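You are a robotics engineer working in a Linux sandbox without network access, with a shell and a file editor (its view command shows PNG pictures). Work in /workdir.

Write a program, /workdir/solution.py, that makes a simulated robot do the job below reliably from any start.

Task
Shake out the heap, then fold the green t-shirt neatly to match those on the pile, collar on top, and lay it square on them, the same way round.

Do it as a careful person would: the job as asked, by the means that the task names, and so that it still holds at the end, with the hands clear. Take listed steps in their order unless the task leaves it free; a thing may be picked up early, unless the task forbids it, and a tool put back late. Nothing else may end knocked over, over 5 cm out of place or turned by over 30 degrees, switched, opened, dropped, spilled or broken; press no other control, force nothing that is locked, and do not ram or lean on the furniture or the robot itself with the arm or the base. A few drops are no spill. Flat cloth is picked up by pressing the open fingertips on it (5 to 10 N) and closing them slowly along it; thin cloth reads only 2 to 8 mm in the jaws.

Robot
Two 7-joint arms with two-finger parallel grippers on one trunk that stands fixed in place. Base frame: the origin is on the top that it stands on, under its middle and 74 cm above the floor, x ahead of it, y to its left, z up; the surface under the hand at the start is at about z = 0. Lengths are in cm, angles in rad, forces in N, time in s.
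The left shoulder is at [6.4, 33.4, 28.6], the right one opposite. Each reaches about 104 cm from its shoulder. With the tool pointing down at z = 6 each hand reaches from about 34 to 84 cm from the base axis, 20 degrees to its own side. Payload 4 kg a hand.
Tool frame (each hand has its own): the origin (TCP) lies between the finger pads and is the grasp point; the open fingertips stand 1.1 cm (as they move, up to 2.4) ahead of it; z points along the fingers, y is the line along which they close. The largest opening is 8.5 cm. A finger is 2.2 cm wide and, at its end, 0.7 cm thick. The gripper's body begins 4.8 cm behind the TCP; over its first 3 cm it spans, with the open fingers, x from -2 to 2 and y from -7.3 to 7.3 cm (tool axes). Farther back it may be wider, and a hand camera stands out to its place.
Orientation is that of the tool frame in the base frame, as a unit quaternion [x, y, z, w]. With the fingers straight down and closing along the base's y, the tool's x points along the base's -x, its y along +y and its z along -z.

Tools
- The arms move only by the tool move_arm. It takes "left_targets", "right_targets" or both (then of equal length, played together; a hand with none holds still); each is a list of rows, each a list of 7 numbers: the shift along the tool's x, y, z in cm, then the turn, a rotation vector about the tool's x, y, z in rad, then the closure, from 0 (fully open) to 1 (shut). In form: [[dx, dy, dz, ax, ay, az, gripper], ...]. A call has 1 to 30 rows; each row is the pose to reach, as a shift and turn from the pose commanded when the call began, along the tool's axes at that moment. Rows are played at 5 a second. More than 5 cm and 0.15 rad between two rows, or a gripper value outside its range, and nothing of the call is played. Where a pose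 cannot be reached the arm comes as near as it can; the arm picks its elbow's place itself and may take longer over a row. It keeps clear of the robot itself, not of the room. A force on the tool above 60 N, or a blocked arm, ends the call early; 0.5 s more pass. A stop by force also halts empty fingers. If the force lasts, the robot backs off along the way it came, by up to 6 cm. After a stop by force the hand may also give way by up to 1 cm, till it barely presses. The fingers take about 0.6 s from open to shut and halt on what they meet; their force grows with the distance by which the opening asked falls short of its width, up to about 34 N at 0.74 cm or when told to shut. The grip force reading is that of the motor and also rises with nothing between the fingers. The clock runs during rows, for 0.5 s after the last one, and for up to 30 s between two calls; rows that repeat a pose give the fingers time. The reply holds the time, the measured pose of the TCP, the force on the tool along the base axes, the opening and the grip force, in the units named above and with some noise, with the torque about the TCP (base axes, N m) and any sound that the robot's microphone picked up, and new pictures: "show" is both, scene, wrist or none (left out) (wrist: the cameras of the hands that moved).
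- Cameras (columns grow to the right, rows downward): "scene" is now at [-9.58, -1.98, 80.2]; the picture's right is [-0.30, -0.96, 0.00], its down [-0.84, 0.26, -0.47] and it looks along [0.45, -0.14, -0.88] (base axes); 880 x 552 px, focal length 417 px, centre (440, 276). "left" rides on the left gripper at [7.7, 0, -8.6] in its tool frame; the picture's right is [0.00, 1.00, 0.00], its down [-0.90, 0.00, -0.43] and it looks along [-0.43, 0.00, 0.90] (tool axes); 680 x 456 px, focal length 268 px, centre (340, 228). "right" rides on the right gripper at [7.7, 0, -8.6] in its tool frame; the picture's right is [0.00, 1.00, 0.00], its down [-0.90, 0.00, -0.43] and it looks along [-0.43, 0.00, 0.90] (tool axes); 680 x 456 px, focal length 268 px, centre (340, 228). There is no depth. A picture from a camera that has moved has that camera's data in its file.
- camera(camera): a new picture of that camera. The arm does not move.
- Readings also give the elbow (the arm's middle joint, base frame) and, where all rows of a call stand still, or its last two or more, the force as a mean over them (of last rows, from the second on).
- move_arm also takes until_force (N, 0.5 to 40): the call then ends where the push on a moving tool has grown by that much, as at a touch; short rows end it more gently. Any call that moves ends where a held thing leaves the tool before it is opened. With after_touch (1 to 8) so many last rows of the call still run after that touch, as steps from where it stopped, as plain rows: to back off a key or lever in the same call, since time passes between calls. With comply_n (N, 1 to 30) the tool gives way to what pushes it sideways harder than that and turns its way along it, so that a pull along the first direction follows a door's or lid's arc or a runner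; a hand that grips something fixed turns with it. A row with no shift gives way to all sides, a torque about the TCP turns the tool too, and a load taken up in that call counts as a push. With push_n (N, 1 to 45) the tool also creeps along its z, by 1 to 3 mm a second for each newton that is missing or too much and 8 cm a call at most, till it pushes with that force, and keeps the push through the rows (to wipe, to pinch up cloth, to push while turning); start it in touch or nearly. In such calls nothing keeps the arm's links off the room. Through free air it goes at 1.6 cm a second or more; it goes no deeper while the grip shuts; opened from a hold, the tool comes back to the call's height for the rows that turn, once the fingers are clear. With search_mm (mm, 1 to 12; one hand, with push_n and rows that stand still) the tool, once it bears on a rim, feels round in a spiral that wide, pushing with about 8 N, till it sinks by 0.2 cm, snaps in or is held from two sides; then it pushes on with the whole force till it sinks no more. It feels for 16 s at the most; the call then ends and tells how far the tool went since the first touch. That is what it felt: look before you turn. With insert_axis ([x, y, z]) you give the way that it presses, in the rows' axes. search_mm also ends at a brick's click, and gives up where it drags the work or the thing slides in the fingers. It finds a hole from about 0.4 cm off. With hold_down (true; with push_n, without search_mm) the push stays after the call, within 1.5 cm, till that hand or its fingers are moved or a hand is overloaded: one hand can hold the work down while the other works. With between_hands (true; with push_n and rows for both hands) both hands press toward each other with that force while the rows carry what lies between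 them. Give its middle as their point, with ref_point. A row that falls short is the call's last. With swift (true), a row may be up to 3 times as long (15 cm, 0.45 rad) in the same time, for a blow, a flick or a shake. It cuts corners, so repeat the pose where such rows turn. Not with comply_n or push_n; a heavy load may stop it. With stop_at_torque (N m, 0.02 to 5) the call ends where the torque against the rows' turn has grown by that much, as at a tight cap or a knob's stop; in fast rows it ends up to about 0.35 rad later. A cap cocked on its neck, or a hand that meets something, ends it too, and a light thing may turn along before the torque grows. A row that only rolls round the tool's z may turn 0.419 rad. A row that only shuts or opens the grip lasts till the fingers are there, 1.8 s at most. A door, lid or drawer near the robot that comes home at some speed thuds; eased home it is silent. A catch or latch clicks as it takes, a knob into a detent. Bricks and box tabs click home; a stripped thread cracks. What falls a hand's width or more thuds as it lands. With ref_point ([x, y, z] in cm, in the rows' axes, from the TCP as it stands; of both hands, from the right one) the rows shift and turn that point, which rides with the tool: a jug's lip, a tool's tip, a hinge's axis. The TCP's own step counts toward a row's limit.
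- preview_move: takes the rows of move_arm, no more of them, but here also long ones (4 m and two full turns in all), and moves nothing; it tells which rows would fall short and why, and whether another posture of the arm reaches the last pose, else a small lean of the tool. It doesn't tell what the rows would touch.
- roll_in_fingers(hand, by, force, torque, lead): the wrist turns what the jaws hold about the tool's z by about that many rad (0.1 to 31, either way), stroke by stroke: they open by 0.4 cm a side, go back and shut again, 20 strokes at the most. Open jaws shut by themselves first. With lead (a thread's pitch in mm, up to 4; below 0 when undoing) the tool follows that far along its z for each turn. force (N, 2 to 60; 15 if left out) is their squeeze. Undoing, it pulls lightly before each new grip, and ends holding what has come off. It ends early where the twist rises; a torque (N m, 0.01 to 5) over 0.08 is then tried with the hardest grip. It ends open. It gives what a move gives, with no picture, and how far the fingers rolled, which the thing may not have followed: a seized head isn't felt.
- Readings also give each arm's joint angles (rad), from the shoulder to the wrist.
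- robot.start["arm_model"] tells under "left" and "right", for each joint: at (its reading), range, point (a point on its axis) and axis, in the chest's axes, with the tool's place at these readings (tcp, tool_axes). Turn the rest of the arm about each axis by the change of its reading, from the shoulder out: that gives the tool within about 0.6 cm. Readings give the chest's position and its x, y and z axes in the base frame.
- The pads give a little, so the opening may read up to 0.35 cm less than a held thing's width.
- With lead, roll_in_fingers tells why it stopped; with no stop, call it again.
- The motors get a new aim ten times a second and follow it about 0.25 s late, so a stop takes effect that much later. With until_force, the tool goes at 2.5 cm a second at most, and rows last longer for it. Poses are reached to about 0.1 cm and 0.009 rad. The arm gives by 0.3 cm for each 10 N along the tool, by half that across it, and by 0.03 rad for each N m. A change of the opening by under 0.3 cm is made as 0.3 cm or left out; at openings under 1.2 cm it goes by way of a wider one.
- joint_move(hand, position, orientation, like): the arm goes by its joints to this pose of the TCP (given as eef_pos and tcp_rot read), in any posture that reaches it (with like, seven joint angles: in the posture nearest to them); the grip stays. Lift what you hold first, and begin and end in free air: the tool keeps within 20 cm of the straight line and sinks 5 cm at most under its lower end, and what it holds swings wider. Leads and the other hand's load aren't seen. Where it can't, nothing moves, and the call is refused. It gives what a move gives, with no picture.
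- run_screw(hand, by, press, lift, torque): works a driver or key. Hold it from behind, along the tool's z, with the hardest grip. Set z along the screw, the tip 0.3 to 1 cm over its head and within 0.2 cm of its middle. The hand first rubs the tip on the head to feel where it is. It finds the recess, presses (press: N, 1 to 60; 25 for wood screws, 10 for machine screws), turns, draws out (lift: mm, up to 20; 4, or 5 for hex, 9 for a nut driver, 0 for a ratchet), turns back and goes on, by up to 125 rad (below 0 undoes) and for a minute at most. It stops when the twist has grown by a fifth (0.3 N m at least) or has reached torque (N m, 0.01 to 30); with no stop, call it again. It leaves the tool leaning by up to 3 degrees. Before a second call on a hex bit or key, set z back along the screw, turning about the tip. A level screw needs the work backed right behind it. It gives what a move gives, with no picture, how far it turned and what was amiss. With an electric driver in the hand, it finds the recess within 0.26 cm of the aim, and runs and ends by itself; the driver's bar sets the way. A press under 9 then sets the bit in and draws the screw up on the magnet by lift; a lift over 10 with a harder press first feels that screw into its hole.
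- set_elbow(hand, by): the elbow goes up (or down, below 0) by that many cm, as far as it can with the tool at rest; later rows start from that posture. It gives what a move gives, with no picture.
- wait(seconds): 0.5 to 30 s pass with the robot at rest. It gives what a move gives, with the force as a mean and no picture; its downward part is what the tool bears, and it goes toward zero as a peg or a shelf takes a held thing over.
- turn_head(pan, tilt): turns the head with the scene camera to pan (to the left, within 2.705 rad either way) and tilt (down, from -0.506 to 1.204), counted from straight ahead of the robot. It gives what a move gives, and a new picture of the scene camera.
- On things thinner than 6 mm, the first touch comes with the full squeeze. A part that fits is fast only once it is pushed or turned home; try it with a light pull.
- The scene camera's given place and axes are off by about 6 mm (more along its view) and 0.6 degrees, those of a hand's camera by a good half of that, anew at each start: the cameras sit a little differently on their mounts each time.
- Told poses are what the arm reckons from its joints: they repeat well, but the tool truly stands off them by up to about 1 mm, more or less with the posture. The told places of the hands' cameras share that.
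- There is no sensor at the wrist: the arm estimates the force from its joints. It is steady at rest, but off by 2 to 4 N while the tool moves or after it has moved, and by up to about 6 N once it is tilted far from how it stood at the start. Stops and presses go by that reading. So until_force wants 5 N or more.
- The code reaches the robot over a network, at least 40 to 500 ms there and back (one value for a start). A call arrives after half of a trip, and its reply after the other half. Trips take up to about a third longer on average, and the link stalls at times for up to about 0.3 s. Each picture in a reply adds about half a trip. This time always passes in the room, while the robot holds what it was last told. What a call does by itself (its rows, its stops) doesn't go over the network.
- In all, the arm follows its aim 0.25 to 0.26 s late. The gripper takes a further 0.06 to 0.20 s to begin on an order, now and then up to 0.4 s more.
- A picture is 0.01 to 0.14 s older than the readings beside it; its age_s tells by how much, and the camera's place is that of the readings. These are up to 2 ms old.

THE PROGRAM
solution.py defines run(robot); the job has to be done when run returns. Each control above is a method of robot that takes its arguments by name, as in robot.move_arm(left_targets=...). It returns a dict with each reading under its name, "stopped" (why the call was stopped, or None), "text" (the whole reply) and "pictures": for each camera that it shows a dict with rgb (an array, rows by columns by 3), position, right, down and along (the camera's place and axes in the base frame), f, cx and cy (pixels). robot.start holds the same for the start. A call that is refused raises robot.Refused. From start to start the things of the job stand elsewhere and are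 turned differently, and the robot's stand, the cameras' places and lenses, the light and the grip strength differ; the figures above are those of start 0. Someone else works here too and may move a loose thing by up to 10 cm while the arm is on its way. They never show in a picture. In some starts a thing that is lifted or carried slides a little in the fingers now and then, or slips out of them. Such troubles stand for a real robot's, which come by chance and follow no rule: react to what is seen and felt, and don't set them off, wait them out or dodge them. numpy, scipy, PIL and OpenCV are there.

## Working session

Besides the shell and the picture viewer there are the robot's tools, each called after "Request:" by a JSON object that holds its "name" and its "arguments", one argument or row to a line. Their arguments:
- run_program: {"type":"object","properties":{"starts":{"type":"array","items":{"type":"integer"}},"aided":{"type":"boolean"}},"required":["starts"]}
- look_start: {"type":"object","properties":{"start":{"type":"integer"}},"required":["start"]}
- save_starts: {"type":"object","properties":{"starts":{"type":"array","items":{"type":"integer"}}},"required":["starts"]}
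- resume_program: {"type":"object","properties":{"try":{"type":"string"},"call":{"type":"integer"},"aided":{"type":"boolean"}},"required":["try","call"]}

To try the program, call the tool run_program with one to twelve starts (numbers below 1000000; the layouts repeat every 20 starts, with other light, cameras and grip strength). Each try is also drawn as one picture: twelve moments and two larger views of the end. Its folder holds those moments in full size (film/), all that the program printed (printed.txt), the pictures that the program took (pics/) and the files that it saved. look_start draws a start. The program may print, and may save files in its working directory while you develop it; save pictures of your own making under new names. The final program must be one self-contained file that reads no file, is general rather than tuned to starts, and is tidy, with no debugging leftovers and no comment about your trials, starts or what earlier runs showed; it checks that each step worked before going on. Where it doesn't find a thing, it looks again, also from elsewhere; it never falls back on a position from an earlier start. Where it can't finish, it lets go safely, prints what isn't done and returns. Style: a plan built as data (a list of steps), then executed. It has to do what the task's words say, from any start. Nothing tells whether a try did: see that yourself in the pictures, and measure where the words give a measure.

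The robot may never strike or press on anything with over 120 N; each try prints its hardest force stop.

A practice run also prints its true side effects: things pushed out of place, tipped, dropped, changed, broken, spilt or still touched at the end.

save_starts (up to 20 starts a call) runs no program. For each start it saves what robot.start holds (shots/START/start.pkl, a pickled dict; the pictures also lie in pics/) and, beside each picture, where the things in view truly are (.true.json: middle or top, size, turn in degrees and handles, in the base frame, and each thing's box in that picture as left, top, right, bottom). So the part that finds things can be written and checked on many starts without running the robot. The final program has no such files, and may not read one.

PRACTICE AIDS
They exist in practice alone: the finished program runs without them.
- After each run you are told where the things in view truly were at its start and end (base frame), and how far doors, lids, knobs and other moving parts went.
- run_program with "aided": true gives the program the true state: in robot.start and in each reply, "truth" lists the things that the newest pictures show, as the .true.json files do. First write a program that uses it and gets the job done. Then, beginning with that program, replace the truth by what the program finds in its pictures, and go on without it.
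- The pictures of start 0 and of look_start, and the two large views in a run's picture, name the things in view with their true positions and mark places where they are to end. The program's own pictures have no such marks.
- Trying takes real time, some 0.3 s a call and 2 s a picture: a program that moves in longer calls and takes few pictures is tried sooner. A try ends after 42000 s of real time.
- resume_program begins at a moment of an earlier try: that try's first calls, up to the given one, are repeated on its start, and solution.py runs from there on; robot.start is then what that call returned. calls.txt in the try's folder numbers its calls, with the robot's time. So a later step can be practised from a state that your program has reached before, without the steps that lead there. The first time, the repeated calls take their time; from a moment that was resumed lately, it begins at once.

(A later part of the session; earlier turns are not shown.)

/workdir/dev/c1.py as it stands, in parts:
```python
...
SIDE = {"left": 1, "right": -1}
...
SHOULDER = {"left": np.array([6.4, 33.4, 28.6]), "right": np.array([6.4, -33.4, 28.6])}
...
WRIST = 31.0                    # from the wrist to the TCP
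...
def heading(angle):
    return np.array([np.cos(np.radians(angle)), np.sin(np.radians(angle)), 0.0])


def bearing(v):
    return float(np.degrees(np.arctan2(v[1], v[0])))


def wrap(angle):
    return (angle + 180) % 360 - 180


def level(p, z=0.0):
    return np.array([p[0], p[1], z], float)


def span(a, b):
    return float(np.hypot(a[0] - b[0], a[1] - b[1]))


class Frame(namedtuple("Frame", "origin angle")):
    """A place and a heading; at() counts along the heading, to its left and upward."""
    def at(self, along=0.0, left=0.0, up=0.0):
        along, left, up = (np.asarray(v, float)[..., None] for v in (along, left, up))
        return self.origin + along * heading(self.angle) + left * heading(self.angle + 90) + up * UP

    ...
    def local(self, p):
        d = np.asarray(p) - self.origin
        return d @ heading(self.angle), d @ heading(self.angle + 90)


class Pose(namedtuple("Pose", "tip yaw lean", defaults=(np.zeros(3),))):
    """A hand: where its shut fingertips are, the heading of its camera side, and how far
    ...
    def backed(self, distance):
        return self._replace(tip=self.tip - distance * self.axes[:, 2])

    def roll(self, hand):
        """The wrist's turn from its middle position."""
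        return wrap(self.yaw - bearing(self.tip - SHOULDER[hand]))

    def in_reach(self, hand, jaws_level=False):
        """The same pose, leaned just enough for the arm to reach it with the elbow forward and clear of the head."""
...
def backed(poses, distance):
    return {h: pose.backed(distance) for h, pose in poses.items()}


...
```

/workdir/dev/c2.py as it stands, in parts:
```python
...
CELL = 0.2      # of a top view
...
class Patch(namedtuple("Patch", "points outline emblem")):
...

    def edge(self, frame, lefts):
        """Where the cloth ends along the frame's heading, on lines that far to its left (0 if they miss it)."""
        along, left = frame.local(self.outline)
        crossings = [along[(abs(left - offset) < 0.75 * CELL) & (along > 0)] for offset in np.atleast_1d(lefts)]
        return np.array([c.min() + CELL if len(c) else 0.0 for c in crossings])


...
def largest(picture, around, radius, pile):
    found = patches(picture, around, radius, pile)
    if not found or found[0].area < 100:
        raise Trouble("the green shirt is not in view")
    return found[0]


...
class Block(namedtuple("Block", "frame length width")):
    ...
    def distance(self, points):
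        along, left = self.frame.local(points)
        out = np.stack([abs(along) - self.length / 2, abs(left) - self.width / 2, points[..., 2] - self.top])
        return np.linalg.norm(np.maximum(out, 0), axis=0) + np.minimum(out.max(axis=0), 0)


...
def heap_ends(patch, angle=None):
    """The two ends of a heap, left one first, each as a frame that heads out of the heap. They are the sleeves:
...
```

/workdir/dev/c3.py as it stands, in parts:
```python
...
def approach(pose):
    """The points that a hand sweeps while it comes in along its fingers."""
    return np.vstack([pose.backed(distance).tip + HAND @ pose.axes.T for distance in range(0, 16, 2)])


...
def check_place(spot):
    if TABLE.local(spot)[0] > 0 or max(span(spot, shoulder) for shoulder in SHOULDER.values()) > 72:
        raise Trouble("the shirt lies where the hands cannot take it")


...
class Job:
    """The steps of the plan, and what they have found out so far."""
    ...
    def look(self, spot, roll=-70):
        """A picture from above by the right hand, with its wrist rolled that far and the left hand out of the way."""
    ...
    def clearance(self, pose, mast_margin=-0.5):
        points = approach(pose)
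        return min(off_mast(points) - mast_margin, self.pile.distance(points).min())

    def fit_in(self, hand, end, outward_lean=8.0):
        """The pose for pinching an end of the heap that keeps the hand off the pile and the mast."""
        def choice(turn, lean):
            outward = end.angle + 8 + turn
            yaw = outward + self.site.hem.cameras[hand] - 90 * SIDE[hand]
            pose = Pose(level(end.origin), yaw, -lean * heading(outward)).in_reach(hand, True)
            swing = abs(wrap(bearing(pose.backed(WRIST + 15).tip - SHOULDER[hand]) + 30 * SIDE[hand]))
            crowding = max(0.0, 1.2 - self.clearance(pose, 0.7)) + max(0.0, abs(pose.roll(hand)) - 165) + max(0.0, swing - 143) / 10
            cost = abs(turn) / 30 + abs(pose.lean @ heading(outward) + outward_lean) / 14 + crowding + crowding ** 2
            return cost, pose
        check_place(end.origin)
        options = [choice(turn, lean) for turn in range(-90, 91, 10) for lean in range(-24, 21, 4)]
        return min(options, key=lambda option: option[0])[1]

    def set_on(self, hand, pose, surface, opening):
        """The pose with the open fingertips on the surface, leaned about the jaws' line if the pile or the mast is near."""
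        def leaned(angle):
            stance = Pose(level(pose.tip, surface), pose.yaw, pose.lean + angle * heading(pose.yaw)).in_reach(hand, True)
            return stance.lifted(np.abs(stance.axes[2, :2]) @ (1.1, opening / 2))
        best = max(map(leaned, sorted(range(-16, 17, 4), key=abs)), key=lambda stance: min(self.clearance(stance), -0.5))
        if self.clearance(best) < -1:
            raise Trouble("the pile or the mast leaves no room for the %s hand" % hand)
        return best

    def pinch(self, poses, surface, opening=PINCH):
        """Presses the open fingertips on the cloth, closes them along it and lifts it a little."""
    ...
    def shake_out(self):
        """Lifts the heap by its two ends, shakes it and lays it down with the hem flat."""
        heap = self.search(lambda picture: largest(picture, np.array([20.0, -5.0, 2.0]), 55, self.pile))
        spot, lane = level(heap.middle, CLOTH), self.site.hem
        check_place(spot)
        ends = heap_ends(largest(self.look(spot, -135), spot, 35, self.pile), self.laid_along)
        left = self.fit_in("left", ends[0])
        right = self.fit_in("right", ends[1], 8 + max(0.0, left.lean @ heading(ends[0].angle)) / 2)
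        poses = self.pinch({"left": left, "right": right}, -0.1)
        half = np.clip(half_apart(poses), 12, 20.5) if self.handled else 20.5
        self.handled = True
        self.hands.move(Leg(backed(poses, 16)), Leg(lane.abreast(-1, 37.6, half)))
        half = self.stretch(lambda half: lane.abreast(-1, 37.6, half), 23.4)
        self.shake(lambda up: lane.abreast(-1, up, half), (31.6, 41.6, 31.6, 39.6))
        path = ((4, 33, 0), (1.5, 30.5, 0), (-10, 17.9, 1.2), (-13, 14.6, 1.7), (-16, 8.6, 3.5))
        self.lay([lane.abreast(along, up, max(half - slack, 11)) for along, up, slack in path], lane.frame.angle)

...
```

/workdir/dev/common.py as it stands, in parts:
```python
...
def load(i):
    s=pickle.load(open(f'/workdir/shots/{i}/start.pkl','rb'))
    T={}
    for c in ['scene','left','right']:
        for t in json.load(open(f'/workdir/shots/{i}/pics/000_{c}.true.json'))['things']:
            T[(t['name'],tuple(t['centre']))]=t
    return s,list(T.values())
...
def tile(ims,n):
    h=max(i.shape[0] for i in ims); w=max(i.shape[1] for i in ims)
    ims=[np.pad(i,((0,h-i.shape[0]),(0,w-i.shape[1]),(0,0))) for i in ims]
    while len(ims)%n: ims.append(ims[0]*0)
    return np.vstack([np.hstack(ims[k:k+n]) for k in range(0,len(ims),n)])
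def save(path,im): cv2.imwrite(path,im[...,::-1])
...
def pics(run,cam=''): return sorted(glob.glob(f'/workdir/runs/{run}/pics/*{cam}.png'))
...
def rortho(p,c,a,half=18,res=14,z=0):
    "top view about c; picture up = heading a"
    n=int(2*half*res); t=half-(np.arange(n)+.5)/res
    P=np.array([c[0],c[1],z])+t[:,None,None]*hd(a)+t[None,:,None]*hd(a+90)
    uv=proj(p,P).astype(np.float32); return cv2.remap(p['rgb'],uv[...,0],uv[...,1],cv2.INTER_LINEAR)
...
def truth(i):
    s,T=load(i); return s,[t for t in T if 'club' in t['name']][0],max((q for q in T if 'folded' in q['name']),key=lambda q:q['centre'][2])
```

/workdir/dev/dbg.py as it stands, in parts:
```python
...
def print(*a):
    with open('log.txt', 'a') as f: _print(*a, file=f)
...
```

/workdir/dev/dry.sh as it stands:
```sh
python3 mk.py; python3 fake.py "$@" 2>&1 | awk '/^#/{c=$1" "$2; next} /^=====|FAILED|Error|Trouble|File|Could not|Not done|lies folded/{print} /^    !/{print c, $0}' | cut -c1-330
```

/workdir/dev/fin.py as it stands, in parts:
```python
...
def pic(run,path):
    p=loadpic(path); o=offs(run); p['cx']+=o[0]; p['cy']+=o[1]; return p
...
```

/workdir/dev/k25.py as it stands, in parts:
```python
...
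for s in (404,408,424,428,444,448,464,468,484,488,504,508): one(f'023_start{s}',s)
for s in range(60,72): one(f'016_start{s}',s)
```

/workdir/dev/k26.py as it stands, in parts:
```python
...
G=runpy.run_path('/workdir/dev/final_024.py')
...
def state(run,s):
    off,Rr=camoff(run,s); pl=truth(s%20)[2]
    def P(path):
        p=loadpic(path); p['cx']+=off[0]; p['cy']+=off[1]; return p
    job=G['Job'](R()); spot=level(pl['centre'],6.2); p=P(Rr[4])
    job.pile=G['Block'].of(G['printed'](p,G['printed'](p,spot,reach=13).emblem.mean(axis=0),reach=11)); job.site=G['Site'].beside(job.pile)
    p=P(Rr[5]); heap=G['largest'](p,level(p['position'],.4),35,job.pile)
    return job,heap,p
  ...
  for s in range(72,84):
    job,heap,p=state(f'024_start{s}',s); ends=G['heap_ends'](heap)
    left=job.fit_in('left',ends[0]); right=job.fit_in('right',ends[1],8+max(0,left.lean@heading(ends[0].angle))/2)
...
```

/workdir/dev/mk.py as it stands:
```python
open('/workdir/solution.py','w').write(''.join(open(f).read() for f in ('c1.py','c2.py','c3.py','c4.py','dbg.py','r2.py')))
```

View /workdir/pics/a.png

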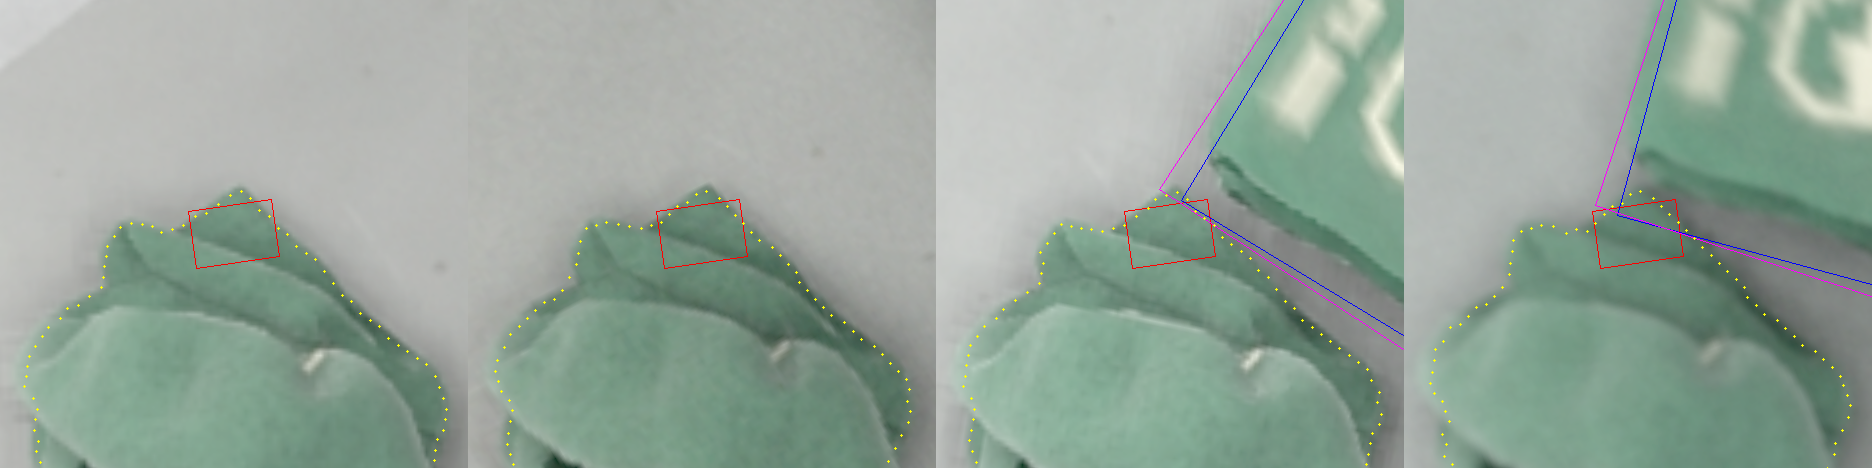

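```bash
cd /workdir/dev; cp c2.py c2_024.py; cp c3.py c3_024.py
python3 - <<'E'
s=open('c2.py').read()
old='''    def edge(self, frame, lefts):'''
new='''    def covers(self, spot, margin):
        """Whether the spot lies that far inside the outline."""
        to_cloth, to_rim = (np.linalg.norm(points - spot, axis=1).min() for points in (self.points, self.outline))
        return to_cloth < CELL and to_rim > margin

    def edge(self, frame, lefts):'''
assert old in s; open('c2.py','w').write(s.replace(old,new))
s=open('c3.py').read()
i=s.index('    def fit_in('); j=s.index('    def set_on(')
new='''    def fit_in(self, hand, heap, end, outward_lean=8.0):
        """The pose for pinching an end of the heap that keeps the hand off the pile and the mast.
        Where the pile crowds that end, the pinch moves along the sleeve."""
        def choice(spot, turn, lean):
            outward = end.angle + 8 + turn
            yaw = outward + self.site.hem.cameras[hand] - 90 * SIDE[hand]
            pose = Pose(level(spot), yaw, -lean * heading(outward)).in_reach(hand, True)
            swing = abs(wrap(bearing(pose.backed(WRIST + 15).tip - SHOULDER[hand]) + 30 * SIDE[hand]))
            crowding = max(0.0, 1.2 - self.clearance(pose, 0.7)) + max(0.0, abs(pose.roll(hand)) - 165) + max(0.0, swing - 143) / 10
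            cost = abs(turn) / 30 + abs(pose.lean @ heading(outward) + outward_lean) / 14 + crowding + crowding ** 2
            return cost + span(spot, end.origin) / 4, pose

        def best(spots):
            options = [choice(spot, turn, lean) for spot in spots for turn in range(-90, 91, 10) for lean in range(-24, 21, 4)]
            return min(options, key=lambda option: option[0])[1]
        check_place(end.origin)
        pose = best([end.origin])
        if self.pile.distance(approach(pose)).min() < 0.7:
            spots = [end.at(-inward, aside) for inward in (0.7, 1.3) for aside in (-2.4, -1.2, 0, 1.2, 2.4)]
            pose = best([end.origin] + [spot for spot in spots if heap.covers(spot, 0.9)])
        return pose

'''
s=s[:i]+new+s[j:]
old=s[s.index('        ends = heap_ends(largest('):s.index('        poses = self.pinch({"left": left')]
new='''        heap = largest(self.look(spot, -135), spot, 35, self.pile)
        ends = heap_ends(heap, self.laid_along)
        left = self.fit_in("left", heap, ends[0])
        right = self.fit_in("right", heap, ends[1], 8 + max(0.0, left.lean @ heading(ends[0].angle)) / 2)
'''
s=s.replace(old,new); open('c3.py','w').write(s)
E
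cat c1.py c2.py c3.py c4.py > cand.py
cat > k28.py <<'E'
import k26,runpy,time
from k26 import *
O=dict(G); N=runpy.run_path('/workdir/dev/cand.py')
ims=[]
for run,s in [(f'024_start{s}',s) for s in range(72,84)]+[(f'016_start{s}',s) for s in range(64,72)]+[('011_start56',56),('009_start15',15),('013_start9',9)]:
    try: k26.G.update(N); job,heap,p=state(run,s)
    except Exception as ex: print(run,repr(ex)); continue
    ends=N['heap_ends'](heap); t=time.time()
    l=job.fit_in('left',heap,ends[0]); ol=8+max(0,l.lean@heading(ends[0].angle))/2; r=job.fit_in('right',heap,ends[1],ol); t=time.time()-t
    l0=O['Job'].fit_in(job,'left',ends[0]); r0=O['Job'].fit_in(job,'right',ends[1],ol)
    e=ends[1]; pl=truth(s%20)[2]; TB=N['Block'](N['Frame'](level(pl['centre'],6.2),pl['yaw']-90),22.9,18.9)
    d=lambda q:f'shift{np.array(e.local(q.tip))} turn {wrap(q.yaw-e.angle-8):4.0f} lean {q.lean@heading(q.yaw):3.0f} clear {job.pile.distance(N["approach"](q)).min():.1f} true {TB.distance(N["approach"](q)).min():.1f}'
    same=np.allclose(r.tip,r0.tip) and r.yaw==r0.yaw and np.allclose(l.tip,l0.tip) and l.yaw==l0.yaw
    print(f'{run:12} {t:.1f}s',d(r0),'same' if same else '-> '+d(r))
    if not same:
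        c=e.origin[:2]; a=e.angle; im=gm(rortho(p,c,a,9,20,.4),.55); px=lambda q:rpx(q,c,a,9,20)
        for q,col in((r0,(255,0,0)),(r,(255,255,0))):
            f=Frame(q.tip,q.yaw); cv2.polylines(im,[np.array([px(f.at(x,y)) for x,y in((1.1,1.6),(1.1,-1.6),(-1.1,-1.6),(-1.1,1.6))])],True,col,1)
        cv2.polylines(im,[np.array([px(TB.frame.at(x*11.45,y*9.45)) for x,y in((1,1),(1,-1),(-1,-1),(-1,1))])],True,(255,0,255),1)
        cv2.putText(im,str(s),(4,20),0,.7,(255,0,0),2); ims.append(im)
save('/workdir/pics/a.png',tile(ims,5))
E
python3 k28.py
```

```text
024_start72  0.4s shift[0. 0.] turn    0 lean  -8 clear 1.0 true 0.1 same
024_start73  0.5s shift[0. 0.] turn    0 lean  -4 clear 1.2 true 0.8 same
024_start74  0.4s shift[0. 0.] turn    0 lean  -8 clear 4.6 true 4.7 same
024_start75  2.2s shift[0. 0.] turn  -40 lean   8 clear 0.2 true 0.1 -> shift[-1.3  2.4] turn  -40 lean  -8 clear 1.1 true 0.9
024_start76  2.2s shift[0. 0.] turn  -70 lean   4 clear -0.3 true -0.9 -> shift[-1.3  2.4] turn  -30 lean   0 clear 1.0 true 0.7
024_start77  0.4s shift[0. 0.] turn    0 lean  -8 clear 6.7 true 5.8 same
024_start78  0.4s shift[0. 0.] turn    0 lean  -8 clear 6.0 true 5.3 same
024_start79  0.5s shift[0. 0.] turn    0 lean  -8 clear 1.1 true 0.3 same
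024_start80  0.5s shift[0. 0.] turn    0 lean  -8 clear 2.3 true 1.8 same
024_start81  0.4s shift[0. 0.] turn    0 lean  -8 clear 1.4 true 1.0 same
024_start82  0.5s shift[0. 0.] turn    0 lean  -8 clear 1.4 true 1.4 same
024_start83  0.4s shift[0. 0.] turn    0 lean  -8 clear 1.8 true 1.6 same
016_start64  1.0s shift[0. 0.] turn    0 lean  -8 clear 1.6 true 1.4 same
016_start65  0.5s shift[0. 0.] turn    0 lean  -8 clear 4.2 true 3.7 same
016_start66  0.5s shift[0. 0.] turn    0 lean  -8 clear 3.8 true 3.0 same
016_start67  0.5s shift[0. 0.] turn    0 lean  -8 clear 1.7 true 1.5 same
016_start68  0.8s shift[0. 0.] turn    0 lean  -8 clear 1.4 true 1.4 same
016_start69  0.5s shift[0. 0.] turn  -50 lean   8 clear 0.8 true 1.5 same
016_start70  0.6s shift[0. 0.] turn    0 lean -16 clear 4.0 true 3.4 same
016_start71  0.5s shift[0. 0.] turn    0 lean  -8 clear 4.1 true 3.4 same
011_start56  2.5s shift[0. 0.] turn  -30 lean   4 clear -0.3 true -0.4 -> shift[-1.3  2.4] turn  -30 lean   0 clear 1.4 true 0.9
009_start15 Trouble('the green shirt is not in view')
013_start9   2.6s shift[0. 0.] turn  -50 lean   8 clear 0.6 true 1.4 -> shift[-1.3  2.4] turn  -40 lean  -8 clear 1.1 true 1.4
```

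View /workdir/pics/a.png

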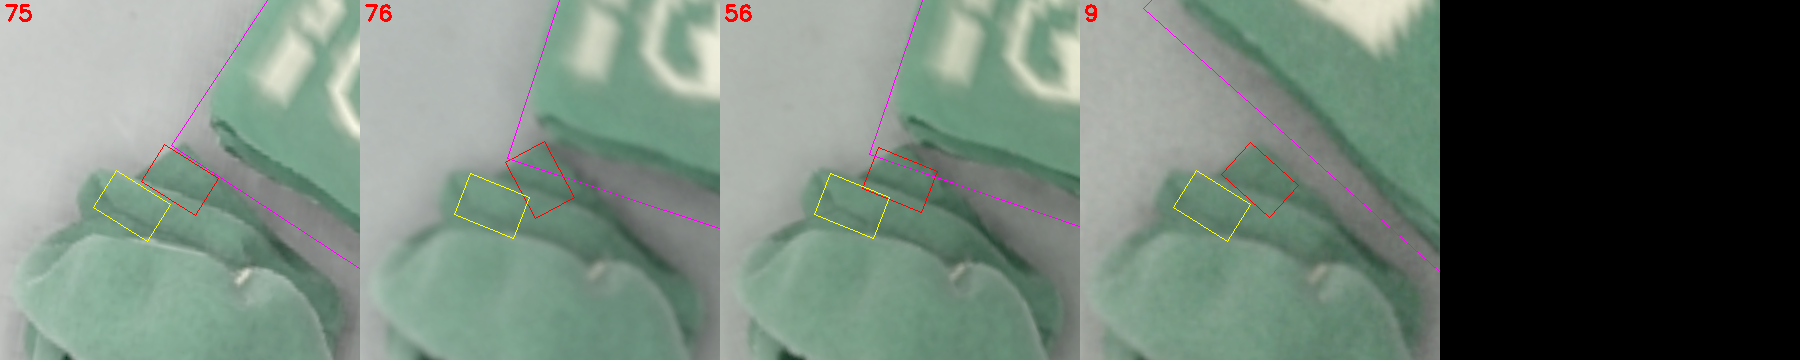

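```bash
cd /workdir/dev; cat > k29.py <<'E'
import k26,runpy,time
from k26 import *
src=open('cand.py').read()
for sh in ((.7,0),(.7,1.2),(1.3,0),(1.3,1.2),(.7,2.4),(1.0,1.6)):
  open('/tmp/v.py','w').write(src.replace('pose = best([end.origin] + [spot for spot in spots if heap.covers(spot, 0.9)])',f'pose = best([end.at(-{sh[0]}, {sh[1]})])'))
  N=runpy.run_path('/tmp/v.py'); k26.G.update(N); out=f'{sh}'
  for run,s in (('024_start75',75),('024_start76',76),('011_start56',56)):
    job,heap,p=state(run,s); ends=N['heap_ends'](heap); q=job.fit_in('right',heap,ends[1],8); e=ends[1]
    pl=truth(s%20)[2]; TB=N['Block'](N['Frame'](level(pl['centre'],6.2),pl['yaw']-90),22.9,18.9)
    out+=f' | {s} turn {wrap(q.yaw-e.angle-8):4.0f} lean {q.lean@heading(q.yaw):3.0f} clear {job.pile.distance(N["approach"](q)).min():4.1f} true {TB.distance(N["approach"](q)).min():4.1f} {heap.covers(level(q.tip,.4),.9)}'
  print(out)
E
python3 k29.py; ls /workdir/shots | tr '\n' ' '
```

```text
(0.7, 0) | 75 turn  -40 lean   8 clear  0.8 true  0.7 True | 76 turn  -30 lean   8 clear  0.1 true  0.1 True | 56 turn  -30 lean   8 clear  0.3 true  0.3 True
(0.7, 1.2) | 75 turn  -40 lean   4 clear  1.2 true  1.0 True | 76 turn  -30 lean   8 clear  0.4 true  0.5 True | 56 turn  -30 lean   8 clear  0.7 true  0.7 True
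(1.3, 0) | 75 turn  -40 lean   4 clear  1.0 true  0.8 True | 76 turn  -20 lean   8 clear  0.5 true  0.3 True | 56 turn  -30 lean   8 clear  0.9 true  0.7 True
(1.3, 1.2) | 75 turn  -40 lean   0 clear  1.3 true  1.1 True | 76 turn  -20 lean   8 clear  0.8 true  0.7 True | 56 turn  -20 lean   8 clear  1.1 true  0.8 True
(0.7, 2.4) | 75 turn  -50 lean  -8 clear  1.1 true  0.6 False | 76 turn  -30 lean   4 clear  0.9 true  0.6 False | 56 turn  -30 lean   4 clear  1.2 true  0.8 False
(1.0, 1.6) | 75 turn  -40 lean   0 clear  1.3 true  1.0 True | 76 turn  -30 lean   8 clear  0.8 true  0.9 True | 56 turn  -30 lean   8 clear  1.2 true  1.1 True
0 1 10 11 12 13 14 15 16 17 18 19 2 3 4 5 6 7 8 9 
```

Request:
{"name": "save_starts", "arguments": {
  "starts": [75,76,55,56,35,36,135,136]
}}

```text
shots/75: start.pkl, pics/000_scene.true.json, pics/000_right.true.json, pics/000_left.true.json
shots/76: start.pkl, pics/000_scene.true.json, pics/000_right.true.json, pics/000_left.true.json
shots/55: start.pkl, pics/000_scene.true.json, pics/000_right.true.json, pics/000_left.true.json
shots/56: start.pkl, pics/000_scene.true.json, pics/000_right.true.json, pics/000_left.true.json
shots/35: start.pkl, pics/000_scene.true.json, pics/000_right.true.json, pics/000_left.true.json
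shots/36: start.pkl, pics/000_scene.true.json, pics/000_right.true.json, pics/000_left.true.json
shots/135: start.pkl, pics/000_scene.true.json, pics/000_right.true.json, pics/000_left.true.json
shots/136: start.pkl, pics/000_scene.true.json, pics/000_right.true.json, pics/000_left.true.json
```

```bash
cd /workdir/dev
python3 - <<'E'
s=open('c3.py').read()
old='spots = [end.at(-inward, aside) for inward in (0.7, 1.3) for aside in (-2.4, -1.2, 0, 1.2, 2.4)]'
assert old in s
s=s.replace(old,'spots = [end.at(-1.0, aside) for aside in (-1.4, 0, 1.4)]'); open('c3.py','w').write(s)
E
cat c1.py c2.py c3.py c4.py > cand.py; python3 k28.py | grep -v same
cat > r2.py <<'E'

V = dict(limit=1e9)
core_run = run
class Enough(Exception): pass
def run(robot):
    import traceback
    np.set_printoptions(precision=2, suppress=True, legacy="1.25")
    if "truth" in robot.start:
        pinch = Job.pinch
        def first_only(job, *a):
            if job.handled: raise Enough
            return pinch(job, *a)
        Job.pinch = first_only
    try:
        core_run(Spy(robot))
    except Enough:
        _print("stopped on purpose before the second pinch")
    except Exception:
        _print("FAILED", traceback.format_exc())
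E
timeout 400 bash dry.sh 15 16 2>&1 | tail; grep -c first_only /workdir/solution.py
```

```text
024_start75  1.5s shift[0. 0.] turn  -40 lean   8 clear 0.2 true 0.1 -> shift[-1.   1.4] turn  -40 lean   0 clear 1.2 true 0.9
024_start76  1.5s shift[0. 0.] turn  -70 lean   4 clear -0.3 true -0.9 -> shift[-1.   1.4] turn  -20 lean   8 clear 0.6 true 0.5
011_start56  1.5s shift[0. 0.] turn  -30 lean   4 clear -0.3 true -0.4 -> shift[-1.   1.4] turn  -30 lean   8 clear 1.1 true 1.0
009_start15 Trouble('the green shirt is not in view')
013_start9   1.5s shift[0. 0.] turn  -50 lean   8 clear 0.6 true 1.4 -> shift[-1.   1.4] turn  -40 lean   0 clear 1.1 true 1.7
===== 15
  File "/workdir/solution.py", line 964, in run
  File "/workdir/solution.py", line 881, in run
  File "/workdir/solution.py", line 768, in spread
  File "/workdir/solution.py", line 960, in first_only
  File "/workdir/dev/fake.py", line 86, in <module>
  File "/workdir/solution.py", line 966, in run
  File "/workdir/solution.py", line 901, in print
TypeError: print() got an unexpected keyword argument 'file'
2
```

```bash
cd /workdir/dev; sed -i 's/_print(/print(/' r2.py; grep -n "truth\|print" fake.py | cut -c1-170; timeout 400 bash dry.sh 15 16 2>&1 | tail -8
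sed -i 's/if "truth" in robot.start:/if robot.start.get("truth"):/' r2.py; python3 mk.py
python3 -c "
import pickle; s=pickle.load(open('/workdir/shots/75/start.pkl','rb')); print('truth' in s)"
```

```text
27:        s.start,T=load(i); s.start['truth']=T; s.A={h:Arm(s.start,h) for h in('left','right')}; s.q={h:s.A[h].at.copy() for h in s.A}; s.t=0; s.g={h:0 for h in s.A}; s
29:        r=dict(s.start); r['t']=round(s.t,1); r['text']=text or 't: 0'; r.pop('truth'); r['stopped']=None
68:        sh=[t for t in s.start['truth'] if 'club' in t['name']][0]; pl=max((q for q in s.start['truth'] if 'folded' in q['name']),key=lambda q:q['centre'][2])
86:    for i in sys.argv[1:]: importlib.reload(solution); solution.print=print; print('=====',i); solution.run(Fake(int(i)))
===== 15
===== 16
#2 find_pile/look/travel     ! gap -0.6 rightlink-endwall
False
```

Request:
{"name": "run_program", "arguments": {
  "starts": [75,76,55,56,35,36,9,29],
  "aided": true
}}

```text
start 75: the program ran to its end; ended at 89 s after 30 calls; force stops 0; side effects: none; picture: runs/026_start75/film.png
truly, at the start (base frame, cm): green club t-shirt middle [25.6, -14.1, 3.4], its own corners (two of the hem, then the upper outer ends) [[28.5, -6.6, 0.1], [26.4, -13.5, 0.1], [14.7, -14.0, 0.1], [34.9, -12.6, 0.1]], the middle of its top edge [19.7, -20.8, 0.8], 20% lying open; folded green t-shirt middle [41.5, -25.8, 5.2], turned 157.0 degrees; folded green t-shirt middle [40.7, -26.5, 3.1], turned 158.0 degrees; folded green t-shirt middle [41.6, -26.3, 1.0], turned 155.0 degrees
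truly, at the end (base frame, cm): green club t-shirt middle [17.4, -4.8, 1.0], its own corners (two of the hem, then the upper outer ends) [[36.7, -13.4, 1.1], [25.7, 14.2, 0.3], [3.7, 14.7, 1.4], [24.4, -21.8, 0.6]], the middle of its top edge [17.1, -2.6, 0.2], 57% lying open

start 76: the program ran to its end; ended at 79 s after 30 calls; force stops 0; side effects: none; picture: runs/026_start76/film.png
truly, at the start (base frame, cm): green club t-shirt middle [28.4, -9.5, 3.4], its own corners (two of the hem, then the upper outer ends) [[34.6, -4.3, 0.1], [29.4, -9.3, 0.1], [18.9, -4.1, 0.1], [37.2, -12.6, 0.1]], the middle of its top edge [19.9, -12.5, 0.8], 20% lying open; folded green t-shirt middle [40.4, -26.4, 5.2], turned 143.0 degrees; folded green t-shirt middle [39.9, -27.7, 3.1], turned 144.0 degrees; folded green t-shirt middle [40.6, -27.5, 1.0], turned 141.0 degrees
truly, at the end (base frame, cm): green club t-shirt middle [20.8, -5.4, 1.4], its own corners (two of the hem, then the upper outer ends) [[39.0, -13.0, 1.2], [27.5, 12.6, 0.2], [7.8, 14.6, 0.6], [25.4, -19.9, 1.5]], the middle of its top edge [15.9, -4.8, 0.2], 48% lying open

start 55: the program ran to its end; ended at 86 s after 30 calls; force stops 0; side effects: none; picture: runs/026_start55/film.png
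truly, at the start (base frame, cm): green club t-shirt middle [25.7, -14.1, 3.4], its own corners (two of the hem, then the upper outer ends) [[28.5, -6.6, 0.1], [26.4, -13.5, 0.1], [14.7, -14.0, 0.1], [34.9, -12.6, 0.1]], the middle of its top edge [19.7, -20.8, 0.8], 20% lying open; folded green t-shirt middle [41.5, -25.8, 5.2], turned 157.0 degrees; folded green t-shirt middle [40.7, -26.5, 3.1], turned 158.0 degrees; folded green t-shirt middle [41.6, -26.3, 1.0], turned 155.0 degrees
truly, at the end (base frame, cm): green club t-shirt middle [18.3, -4.3, 1.4], its own corners (two of the hem, then the upper outer ends) [[36.7, -13.0, 1.1], [25.9, 15.0, 1.0], [6.2, 15.2, 0.4], [24.9, -19.8, 1.2]], the middle of its top edge [16.7, -3.3, 0.1], 52% lying open

start 56: the program ran to its end; ended at 77 s after 30 calls; force stops 0; side effects: none; picture: runs/026_start56/film.png
truly, at the start (base frame, cm): green club t-shirt middle [28.4, -9.5, 3.4], its own corners (two of the hem, then the upper outer ends) [[34.6, -4.3, 0.1], [29.4, -9.3, 0.1], [18.9, -4.1, 0.1], [37.2, -12.6, 0.1]], the middle of its top edge [19.9, -12.5, 0.8], 20% lying open; folded green t-shirt middle [40.4, -26.4, 5.2], turned 143.0 degrees; folded green t-shirt middle [39.9, -27.7, 3.1], turned 144.0 degrees; folded green t-shirt middle [40.6, -27.5, 1.0], turned 141.0 degrees
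truly, at the end (base frame, cm): green club t-shirt middle [18.7, -5.5, 1.1], its own corners (two of the hem, then the upper outer ends) [[39.2, -13.8, 0.2], [25.7, 12.9, 0.2], [6.7, 13.4, 0.9], [21.0, -21.0, 0.6]], the middle of its top edge [18.5, -4.1, 0.2], 54% lying open

start 35: the program ran to its end; ended at 79 s after 30 calls; force stops 0; side effects: none; picture: runs/026_start35/film.png
truly, at the start (base frame, cm): green club t-shirt middle [25.6, -14.1, 3.4], its own corners (two of the hem, then the upper outer ends) [[28.5, -6.6, 0.1], [26.4, -13.5, 0.1], [14.7, -14.0, 0.1], [34.9, -12.6, 0.1]], the middle of its top edge [19.7, -20.8, 0.8], 20% lying open; folded green t-shirt middle [41.5, -25.8, 5.2], turned 157.0 degrees; folded green t-shirt middle [40.7, -26.5, 3.1], turned 158.0 degrees; folded green t-shirt middle [41.6, -26.3, 1.0], turned 155.0 degrees
truly, at the end (base frame, cm): green club t-shirt middle [18.5, -4.5, 1.3], its own corners (two of the hem, then the upper outer ends) [[37.7, -13.4, 0.2], [25.6, 15.2, 0.7], [7.0, 15.3, 0.6], [23.2, -23.3, 0.1]], the middle of its top edge [15.8, -3.6, 0.1], 51% lying open

start 36: the program ran to its end; ended at 74 s after 30 calls; force stops 0; side effects: none; picture: runs/026_start36/film.png
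truly, at the start (base frame, cm): green club t-shirt middle [28.4, -9.5, 3.4], its own corners (two of the hem, then the upper outer ends) [[34.6, -4.3, 0.1], [29.4, -9.3, 0.1], [18.9, -4.1, 0.1], [37.2, -12.6, 0.1]], the middle of its top edge [19.9, -12.5, 0.8], 20% lying open; folded green t-shirt middle [40.4, -26.4, 5.2], turned 143.0 degrees; folded green t-shirt middle [39.9, -27.7, 3.1], turned 144.0 degrees; folded green t-shirt middle [40.6, -27.5, 1.0], turned 141.0 degrees
truly, at the end (base frame, cm): green club t-shirt middle [19.5, -5.3, 1.5], its own corners (two of the hem, then the upper outer ends) [[39.7, -13.4, 1.1], [26.9, 13.9, 1.0], [6.4, 13.2, 0.7], [23.2, -21.3, 2.0]], the middle of its top edge [16.5, -5.1, 0.2], 49% lying open

start 9: the program ran to its end; ended at 90 s after 30 calls; force stops 0; side effects: none; picture: runs/026_start9/film.png
truly, at the start (base frame, cm): green club t-shirt middle [25.0, -17.0, 3.4], its own corners (two of the hem, then the upper outer ends) [[28.7, -9.9, 0.1], [25.8, -16.5, 0.1], [14.1, -15.6, 0.1], [34.3, -16.6, 0.1]], the middle of its top edge [18.2, -23.0, 0.8], 20% lying open; folded green t-shirt middle [43.7, -25.0, 5.2], turned 141.0 degrees; folded green t-shirt middle [43.1, -26.2, 3.1], turned 142.0 degrees; folded green t-shirt middle [43.8, -25.9, 1.0], turned 139.0 degrees
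truly, at the end (base frame, cm): green club t-shirt middle [19.7, -7.0, 1.3], its own corners (two of the hem, then the upper outer ends) [[40.8, -14.8, 0.6], [29.1, 12.9, 1.0], [7.2, 12.7, 0.1], [27.4, -23.4, 0.9]], the middle of its top edge [16.6, -5.8, 0.2], 58% lying open

start 29: the program ran to its end; ended at 93 s after 30 calls; force stops 0; side effects: ts shirt is still touched; picture: runs/026_start29/film.png
truly, at the start (base frame, cm): green club t-shirt middle [25.0, -17.0, 3.4], its own corners (two of the hem, then the upper outer ends) [[28.7, -9.9, 0.1], [25.8, -16.5, 0.1], [14.1, -15.6, 0.1], [34.3, -16.6, 0.1]], the middle of its top edge [18.2, -23.0, 0.8], 20% lying open; folded green t-shirt middle [43.7, -25.0, 5.2], turned 141.0 degrees; folded green t-shirt middle [43.1, -26.2, 3.1], turned 142.0 degrees; folded green t-shirt middle [43.8, -25.9, 1.0], turned 139.0 degrees
truly, at the end (base frame, cm): green club t-shirt middle [18.3, -7.6, 0.9], its own corners (two of the hem, then the upper outer ends) [[40.4, -14.4, 0.2], [28.1, 12.8, 0.9], [6.1, 11.6, 1.3], [21.6, -25.6, 3.7]], the middle of its top edge [18.6, -4.8, 0.2], 62% lying open
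```

```bash
cd /workdir/dev; cat c1.py c2.py c3.py c4.py > /workdir/solution.py; for s in 75 76 55 56 35 36 9 29; do echo "== $s"; grep -A3 "shake_out/pinch move_arm rows=1[0-9]\|shake_out/stretch\|shake_out/shake\|shake_out/lay" /workdir/runs/025_start$s/log.txt | grep -o "^#[0-9]* [a-z_/]*\|stopped in row\|w=[0-9.]* g=[0-9.]*" | tr '\n' ' '; echo; grep "^G1\|^Could\|^edge\|^stopped\|^FAILED\|^stretch" /workdir/runs/025_start$s/log.txt | cut -c1-170; done
```

```text
== 75

== 76

== 55

== 56

== 35

== 36

== 9

== 29
grep: /workdir/runs/025_start75/log.txt: No such file or directory
grep: /workdir/runs/025_start75/log.txt: No such file or directory
grep: /workdir/runs/025_start76/log.txt: No such file or directory
grep: /workdir/runs/025_start76/log.txt: No such file or directory
grep: /workdir/runs/025_start55/log.txt: No such file or directory
grep: /workdir/runs/025_start55/log.txt: No such file or directory
grep: /workdir/runs/025_start56/log.txt: No such file or directory
grep: /workdir/runs/025_start56/log.txt: No such file or directory
grep: /workdir/runs/025_start35/log.txt: No such file or directory
grep: /workdir/runs/025_start35/log.txt: No such file or directory
grep: /workdir/runs/025_start36/log.txt: No such file or directory
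grep: /workdir/runs/025_start36/log.txt: No such file or directory
grep: /workdir/runs/025_start9/log.txt: No such file or directory
grep: /workdir/runs/025_start9/log.txt: No such file or directory
grep: /workdir/runs/025_start29/log.txt: No such file or directory
grep: /workdir/runs/025_start29/log.txt: No such file or directory
```

```bash
cd /workdir/dev; ls /workdir/runs | grep '^02[5]' | tr '\n' ' '; for s in 75 76 55 56 35 36 9 29; do echo "== $s"; grep -A2 "shake_out/pinch move_arm rows=1[0-9]\|shake_out/stretch\|shake_out/shake\|shake_out/lay" /workdir/runs/026_start$s/log.txt | grep -o "^#[0-9]*\|stopped in row\|w=[0-9.]*" | tr '\n' ' '; echo; grep "^Could\|^edge\|^stopped\|^FAILED\|^stretch" /workdir/runs/026_start$s/log.txt | cut -c1-150;  grep '^    P' /workdir/runs/026_start$s/log.txt | tail -1; done
cat > k30.py <<'E'
from ev import *
ims=[]
for s in (75,76,55,56,35,36,9,29):
    r=f'026_start{s}'; p=pic(r,pics(r,'right')[-1]); im=gm(rortho(p,(22,-5),25,32,6.5,.4),.6); cv2.putText(im,str(s),(4,20),0,.7,(255,0,0),2); ims.append(im)
save('/workdir/pics/a.png',tile(ims,4))
E
python3 k30.py; tail -22 /workdir/runs/026_start29/log.txt | cut -c1-200
```

```text
== 75
#24 stopped in row w=0.44 w=0.36 #25 w=0.44 w=0.36 #26 w=0.44 w=0.36 #27 w=3.52 w=3.56 
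stretch 21.87 of 23.40
edge (Frame(origin=array([31.61,  1.79,  0.4 ]), angle=21.867125648193106), 0.27156621592857166)
stopped on purpose before the second pinch
    P [41.5, -25.8, 5.2] 157.0
== 76
#24 stopped in row w=0.35 w=0.35 #25 w=0.35 w=0.35 #26 w=0.35 w=0.35 #27 w=3.55 w=3.55 
stretch 21.93 of 23.40
edge (Frame(origin=array([33.77,  0.8 ,  0.4 ]), angle=24.061778536080926), 0.29900064686458383)
stopped on purpose before the second pinch
    P [40.4, -26.4, 5.2] 143.0
== 55
#24 stopped in row w=0.29 w=0.36 #25 w=0.29 w=0.36 #26 w=0.29 w=0.36 #27 w=3.48 w=3.55 
stretch 21.74 of 23.40
edge (Frame(origin=array([31.74,  2.13,  0.4 ]), angle=23.227902175162296), 0.22769152995734454)
stopped on purpose before the second pinch
    P [41.5, -25.8, 5.2] 157.0
== 56
#24 stopped in row w=0.45 w=0.45 #25 w=0.45 w=0.45 #26 w=0.45 w=0.45 #27 w=3.55 w=3.52 
stretch 21.48 of 23.40
edge (Frame(origin=array([32.92,  0.5 ,  0.4 ]), angle=26.267651174882303), 0.3125925426989307)
stopped on purpose before the second pinch
    P [40.4, -26.4, 5.2] 143.0
== 35
#24 stopped in row w=0.4 w=0.33 #25 w=0.4 w=0.33 #26 w=0.4 w=0.33 #27 w=3.53 w=3.53 
stretch 21.52 of 23.40
edge (Frame(origin=array([31.88,  1.87,  0.4 ]), angle=23.809421767260837), 0.1642594602144707)
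stopped on purpose before the second pinch
    P [41.5, -25.8, 5.2] 157.0
== 36
#24 stopped in row w=0.39 w=0.39 #25 w=0.39 w=0.39 #26 w=0.39 w=0.39 #27 w=3.51 w=3.48 
stretch 21.14 of 23.40
edge (Frame(origin=array([33.36,  0.32,  0.4 ]), angle=24.412620663079565), 0.11567464857151553)
stopped on purpose before the second pinch
    P [40.4, -26.4, 5.2] 143.0
== 9
#24 stopped in row w=0.29 w=0.36 #25 w=0.29 w=0.36 #26 w=0.29 w=0.36 #27 w=3.49 w=3.49 
stretch 22.47 of 23.40
edge (Frame(origin=array([34.76,  0.23,  0.4 ]), angle=23.230501277608962), 0.16463518855581277)
stopped on purpose before the second pinch
    P [43.7, -25.0, 5.2] 141.0
== 29
#24 stopped in row w=0.22 w=0.41 #25 w=0.22 w=0.41 #26 w=0.22 w=0.41 #27 w=3.55 w=3.51 
stretch 21.69 of 23.40
edge (Frame(origin=array([34.56, -0.18,  0.4 ]), angle=24.092670644834417), 0.1888455102762841)
stopped on purpose before the second pinch
    P [43.7, -25.0, 5.2] 141.0
    P [43.7, -25.0, 5.2] 141.0
#26 shake_out/lay move_arm rows=10 t=80.2 real=1098   
    l p=[8.45, 12.0, 11.04] F=[-0.4, 2.2, -0.7] w=0.22 g=14.9 q=[1.37, 0.19, -0.09, 2.47, 0.03, 0.52, -0.34] 
    r p=[24.06, -20.88, 10.99] F=[-0.2, 0.2, 0.6] w=0.41 g=28.5 q=[0.56, 0.2, -0.03, 2.47, 0.02, 0.51, -1.74]
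    T [19.9, -6.5, 2.7] [[40.3, -14.3, 0.2], [28.1, 12.8, 1.0], [9.1, 11.9, 7.9], [25.6, -20.6, 7.5]] [18.6, -4.8, 0.1] 0.51
    P [43.7, -25.0, 5.2] 141.0
#27 shake_out/lay move_arm rows=7 t=82.7 real=1160   
    l p=[8.42, 12.1, 26.03] F=[1.0, 0.5, -3.4] w=3.55 g=0.0 q=[1.4, -0.18, -0.05, 2.18, -0.0, 1.14, -0.31] 
    r p=[24.13, -20.81, 25.97] F=[0.5, -1.2, -0.3] w=3.51 g=0.0 q=[0.55, -0.06, -0.04, 2.09, -0.0, 1.23, -1.72]
    T [18.3, -7.6, 0.9] [[40.4, -14.4, 0.2], [28.1, 12.8, 0.9], [6.1, 11.6, 1.3], [21.6, -25.6, 3.7]] [18.6, -4.8, 0.2] 0.62
    P [43.7, -25.0, 5.2] 141.0
#28 spread/look/travel joint_move rows=0 t=87.4 real=1252   
    l p=[34.05, 33.99, 38.44] F=[-0.7, 0.1, -2.7] w=3.55 g=0.1 q=[0.04, -0.08, 0.07, 1.69, 0.0, 1.54, 0.73]
    T [18.3, -7.6, 0.9] [[40.4, -14.4, 0.2], [28.1, 12.8, 0.9], [6.1, 11.6, 1.3], [21.6, -25.6, 3.7]] [18.6, -4.8, 0.2] 0.62
    P [43.7, -25.0, 5.2] 141.0
#29 spread/look/look_down/travel joint_move rows=0 t=92.2 real=1317   
    r p=[22.25, -1.98, 38.47] F=[0.2, -1.0, -0.5] w=3.51 g=0.1 q=[0.83, 0.02, -0.33, 1.6, 0.09, 1.42, -0.68]
    T [18.3, -7.6, 0.9] [[40.4, -14.4, 0.2], [28.1, 12.8, 0.9], [6.1, 11.6, 1.3], [21.6, -25.6, 3.7]] [18.6, -4.8, 0.2] 0.62
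#30 spread/look/look_down camera rows= t=None real=1322 PIC 
    T [18.3, -7.6, 0.9] [[40.4, -14.4, 0.2], [28.1, 12.8, 0.9], [6.1, 11.6, 1.3], [21.6, -25.6, 3.7]] [18.6, -4.8, 0.2] 0.62
edge (Frame(origin=array([34.56, -0.18,  0.4 ]), angle=24.092670644834417), 0.1888455102762841)
stopped on purpose before the second pinch
```

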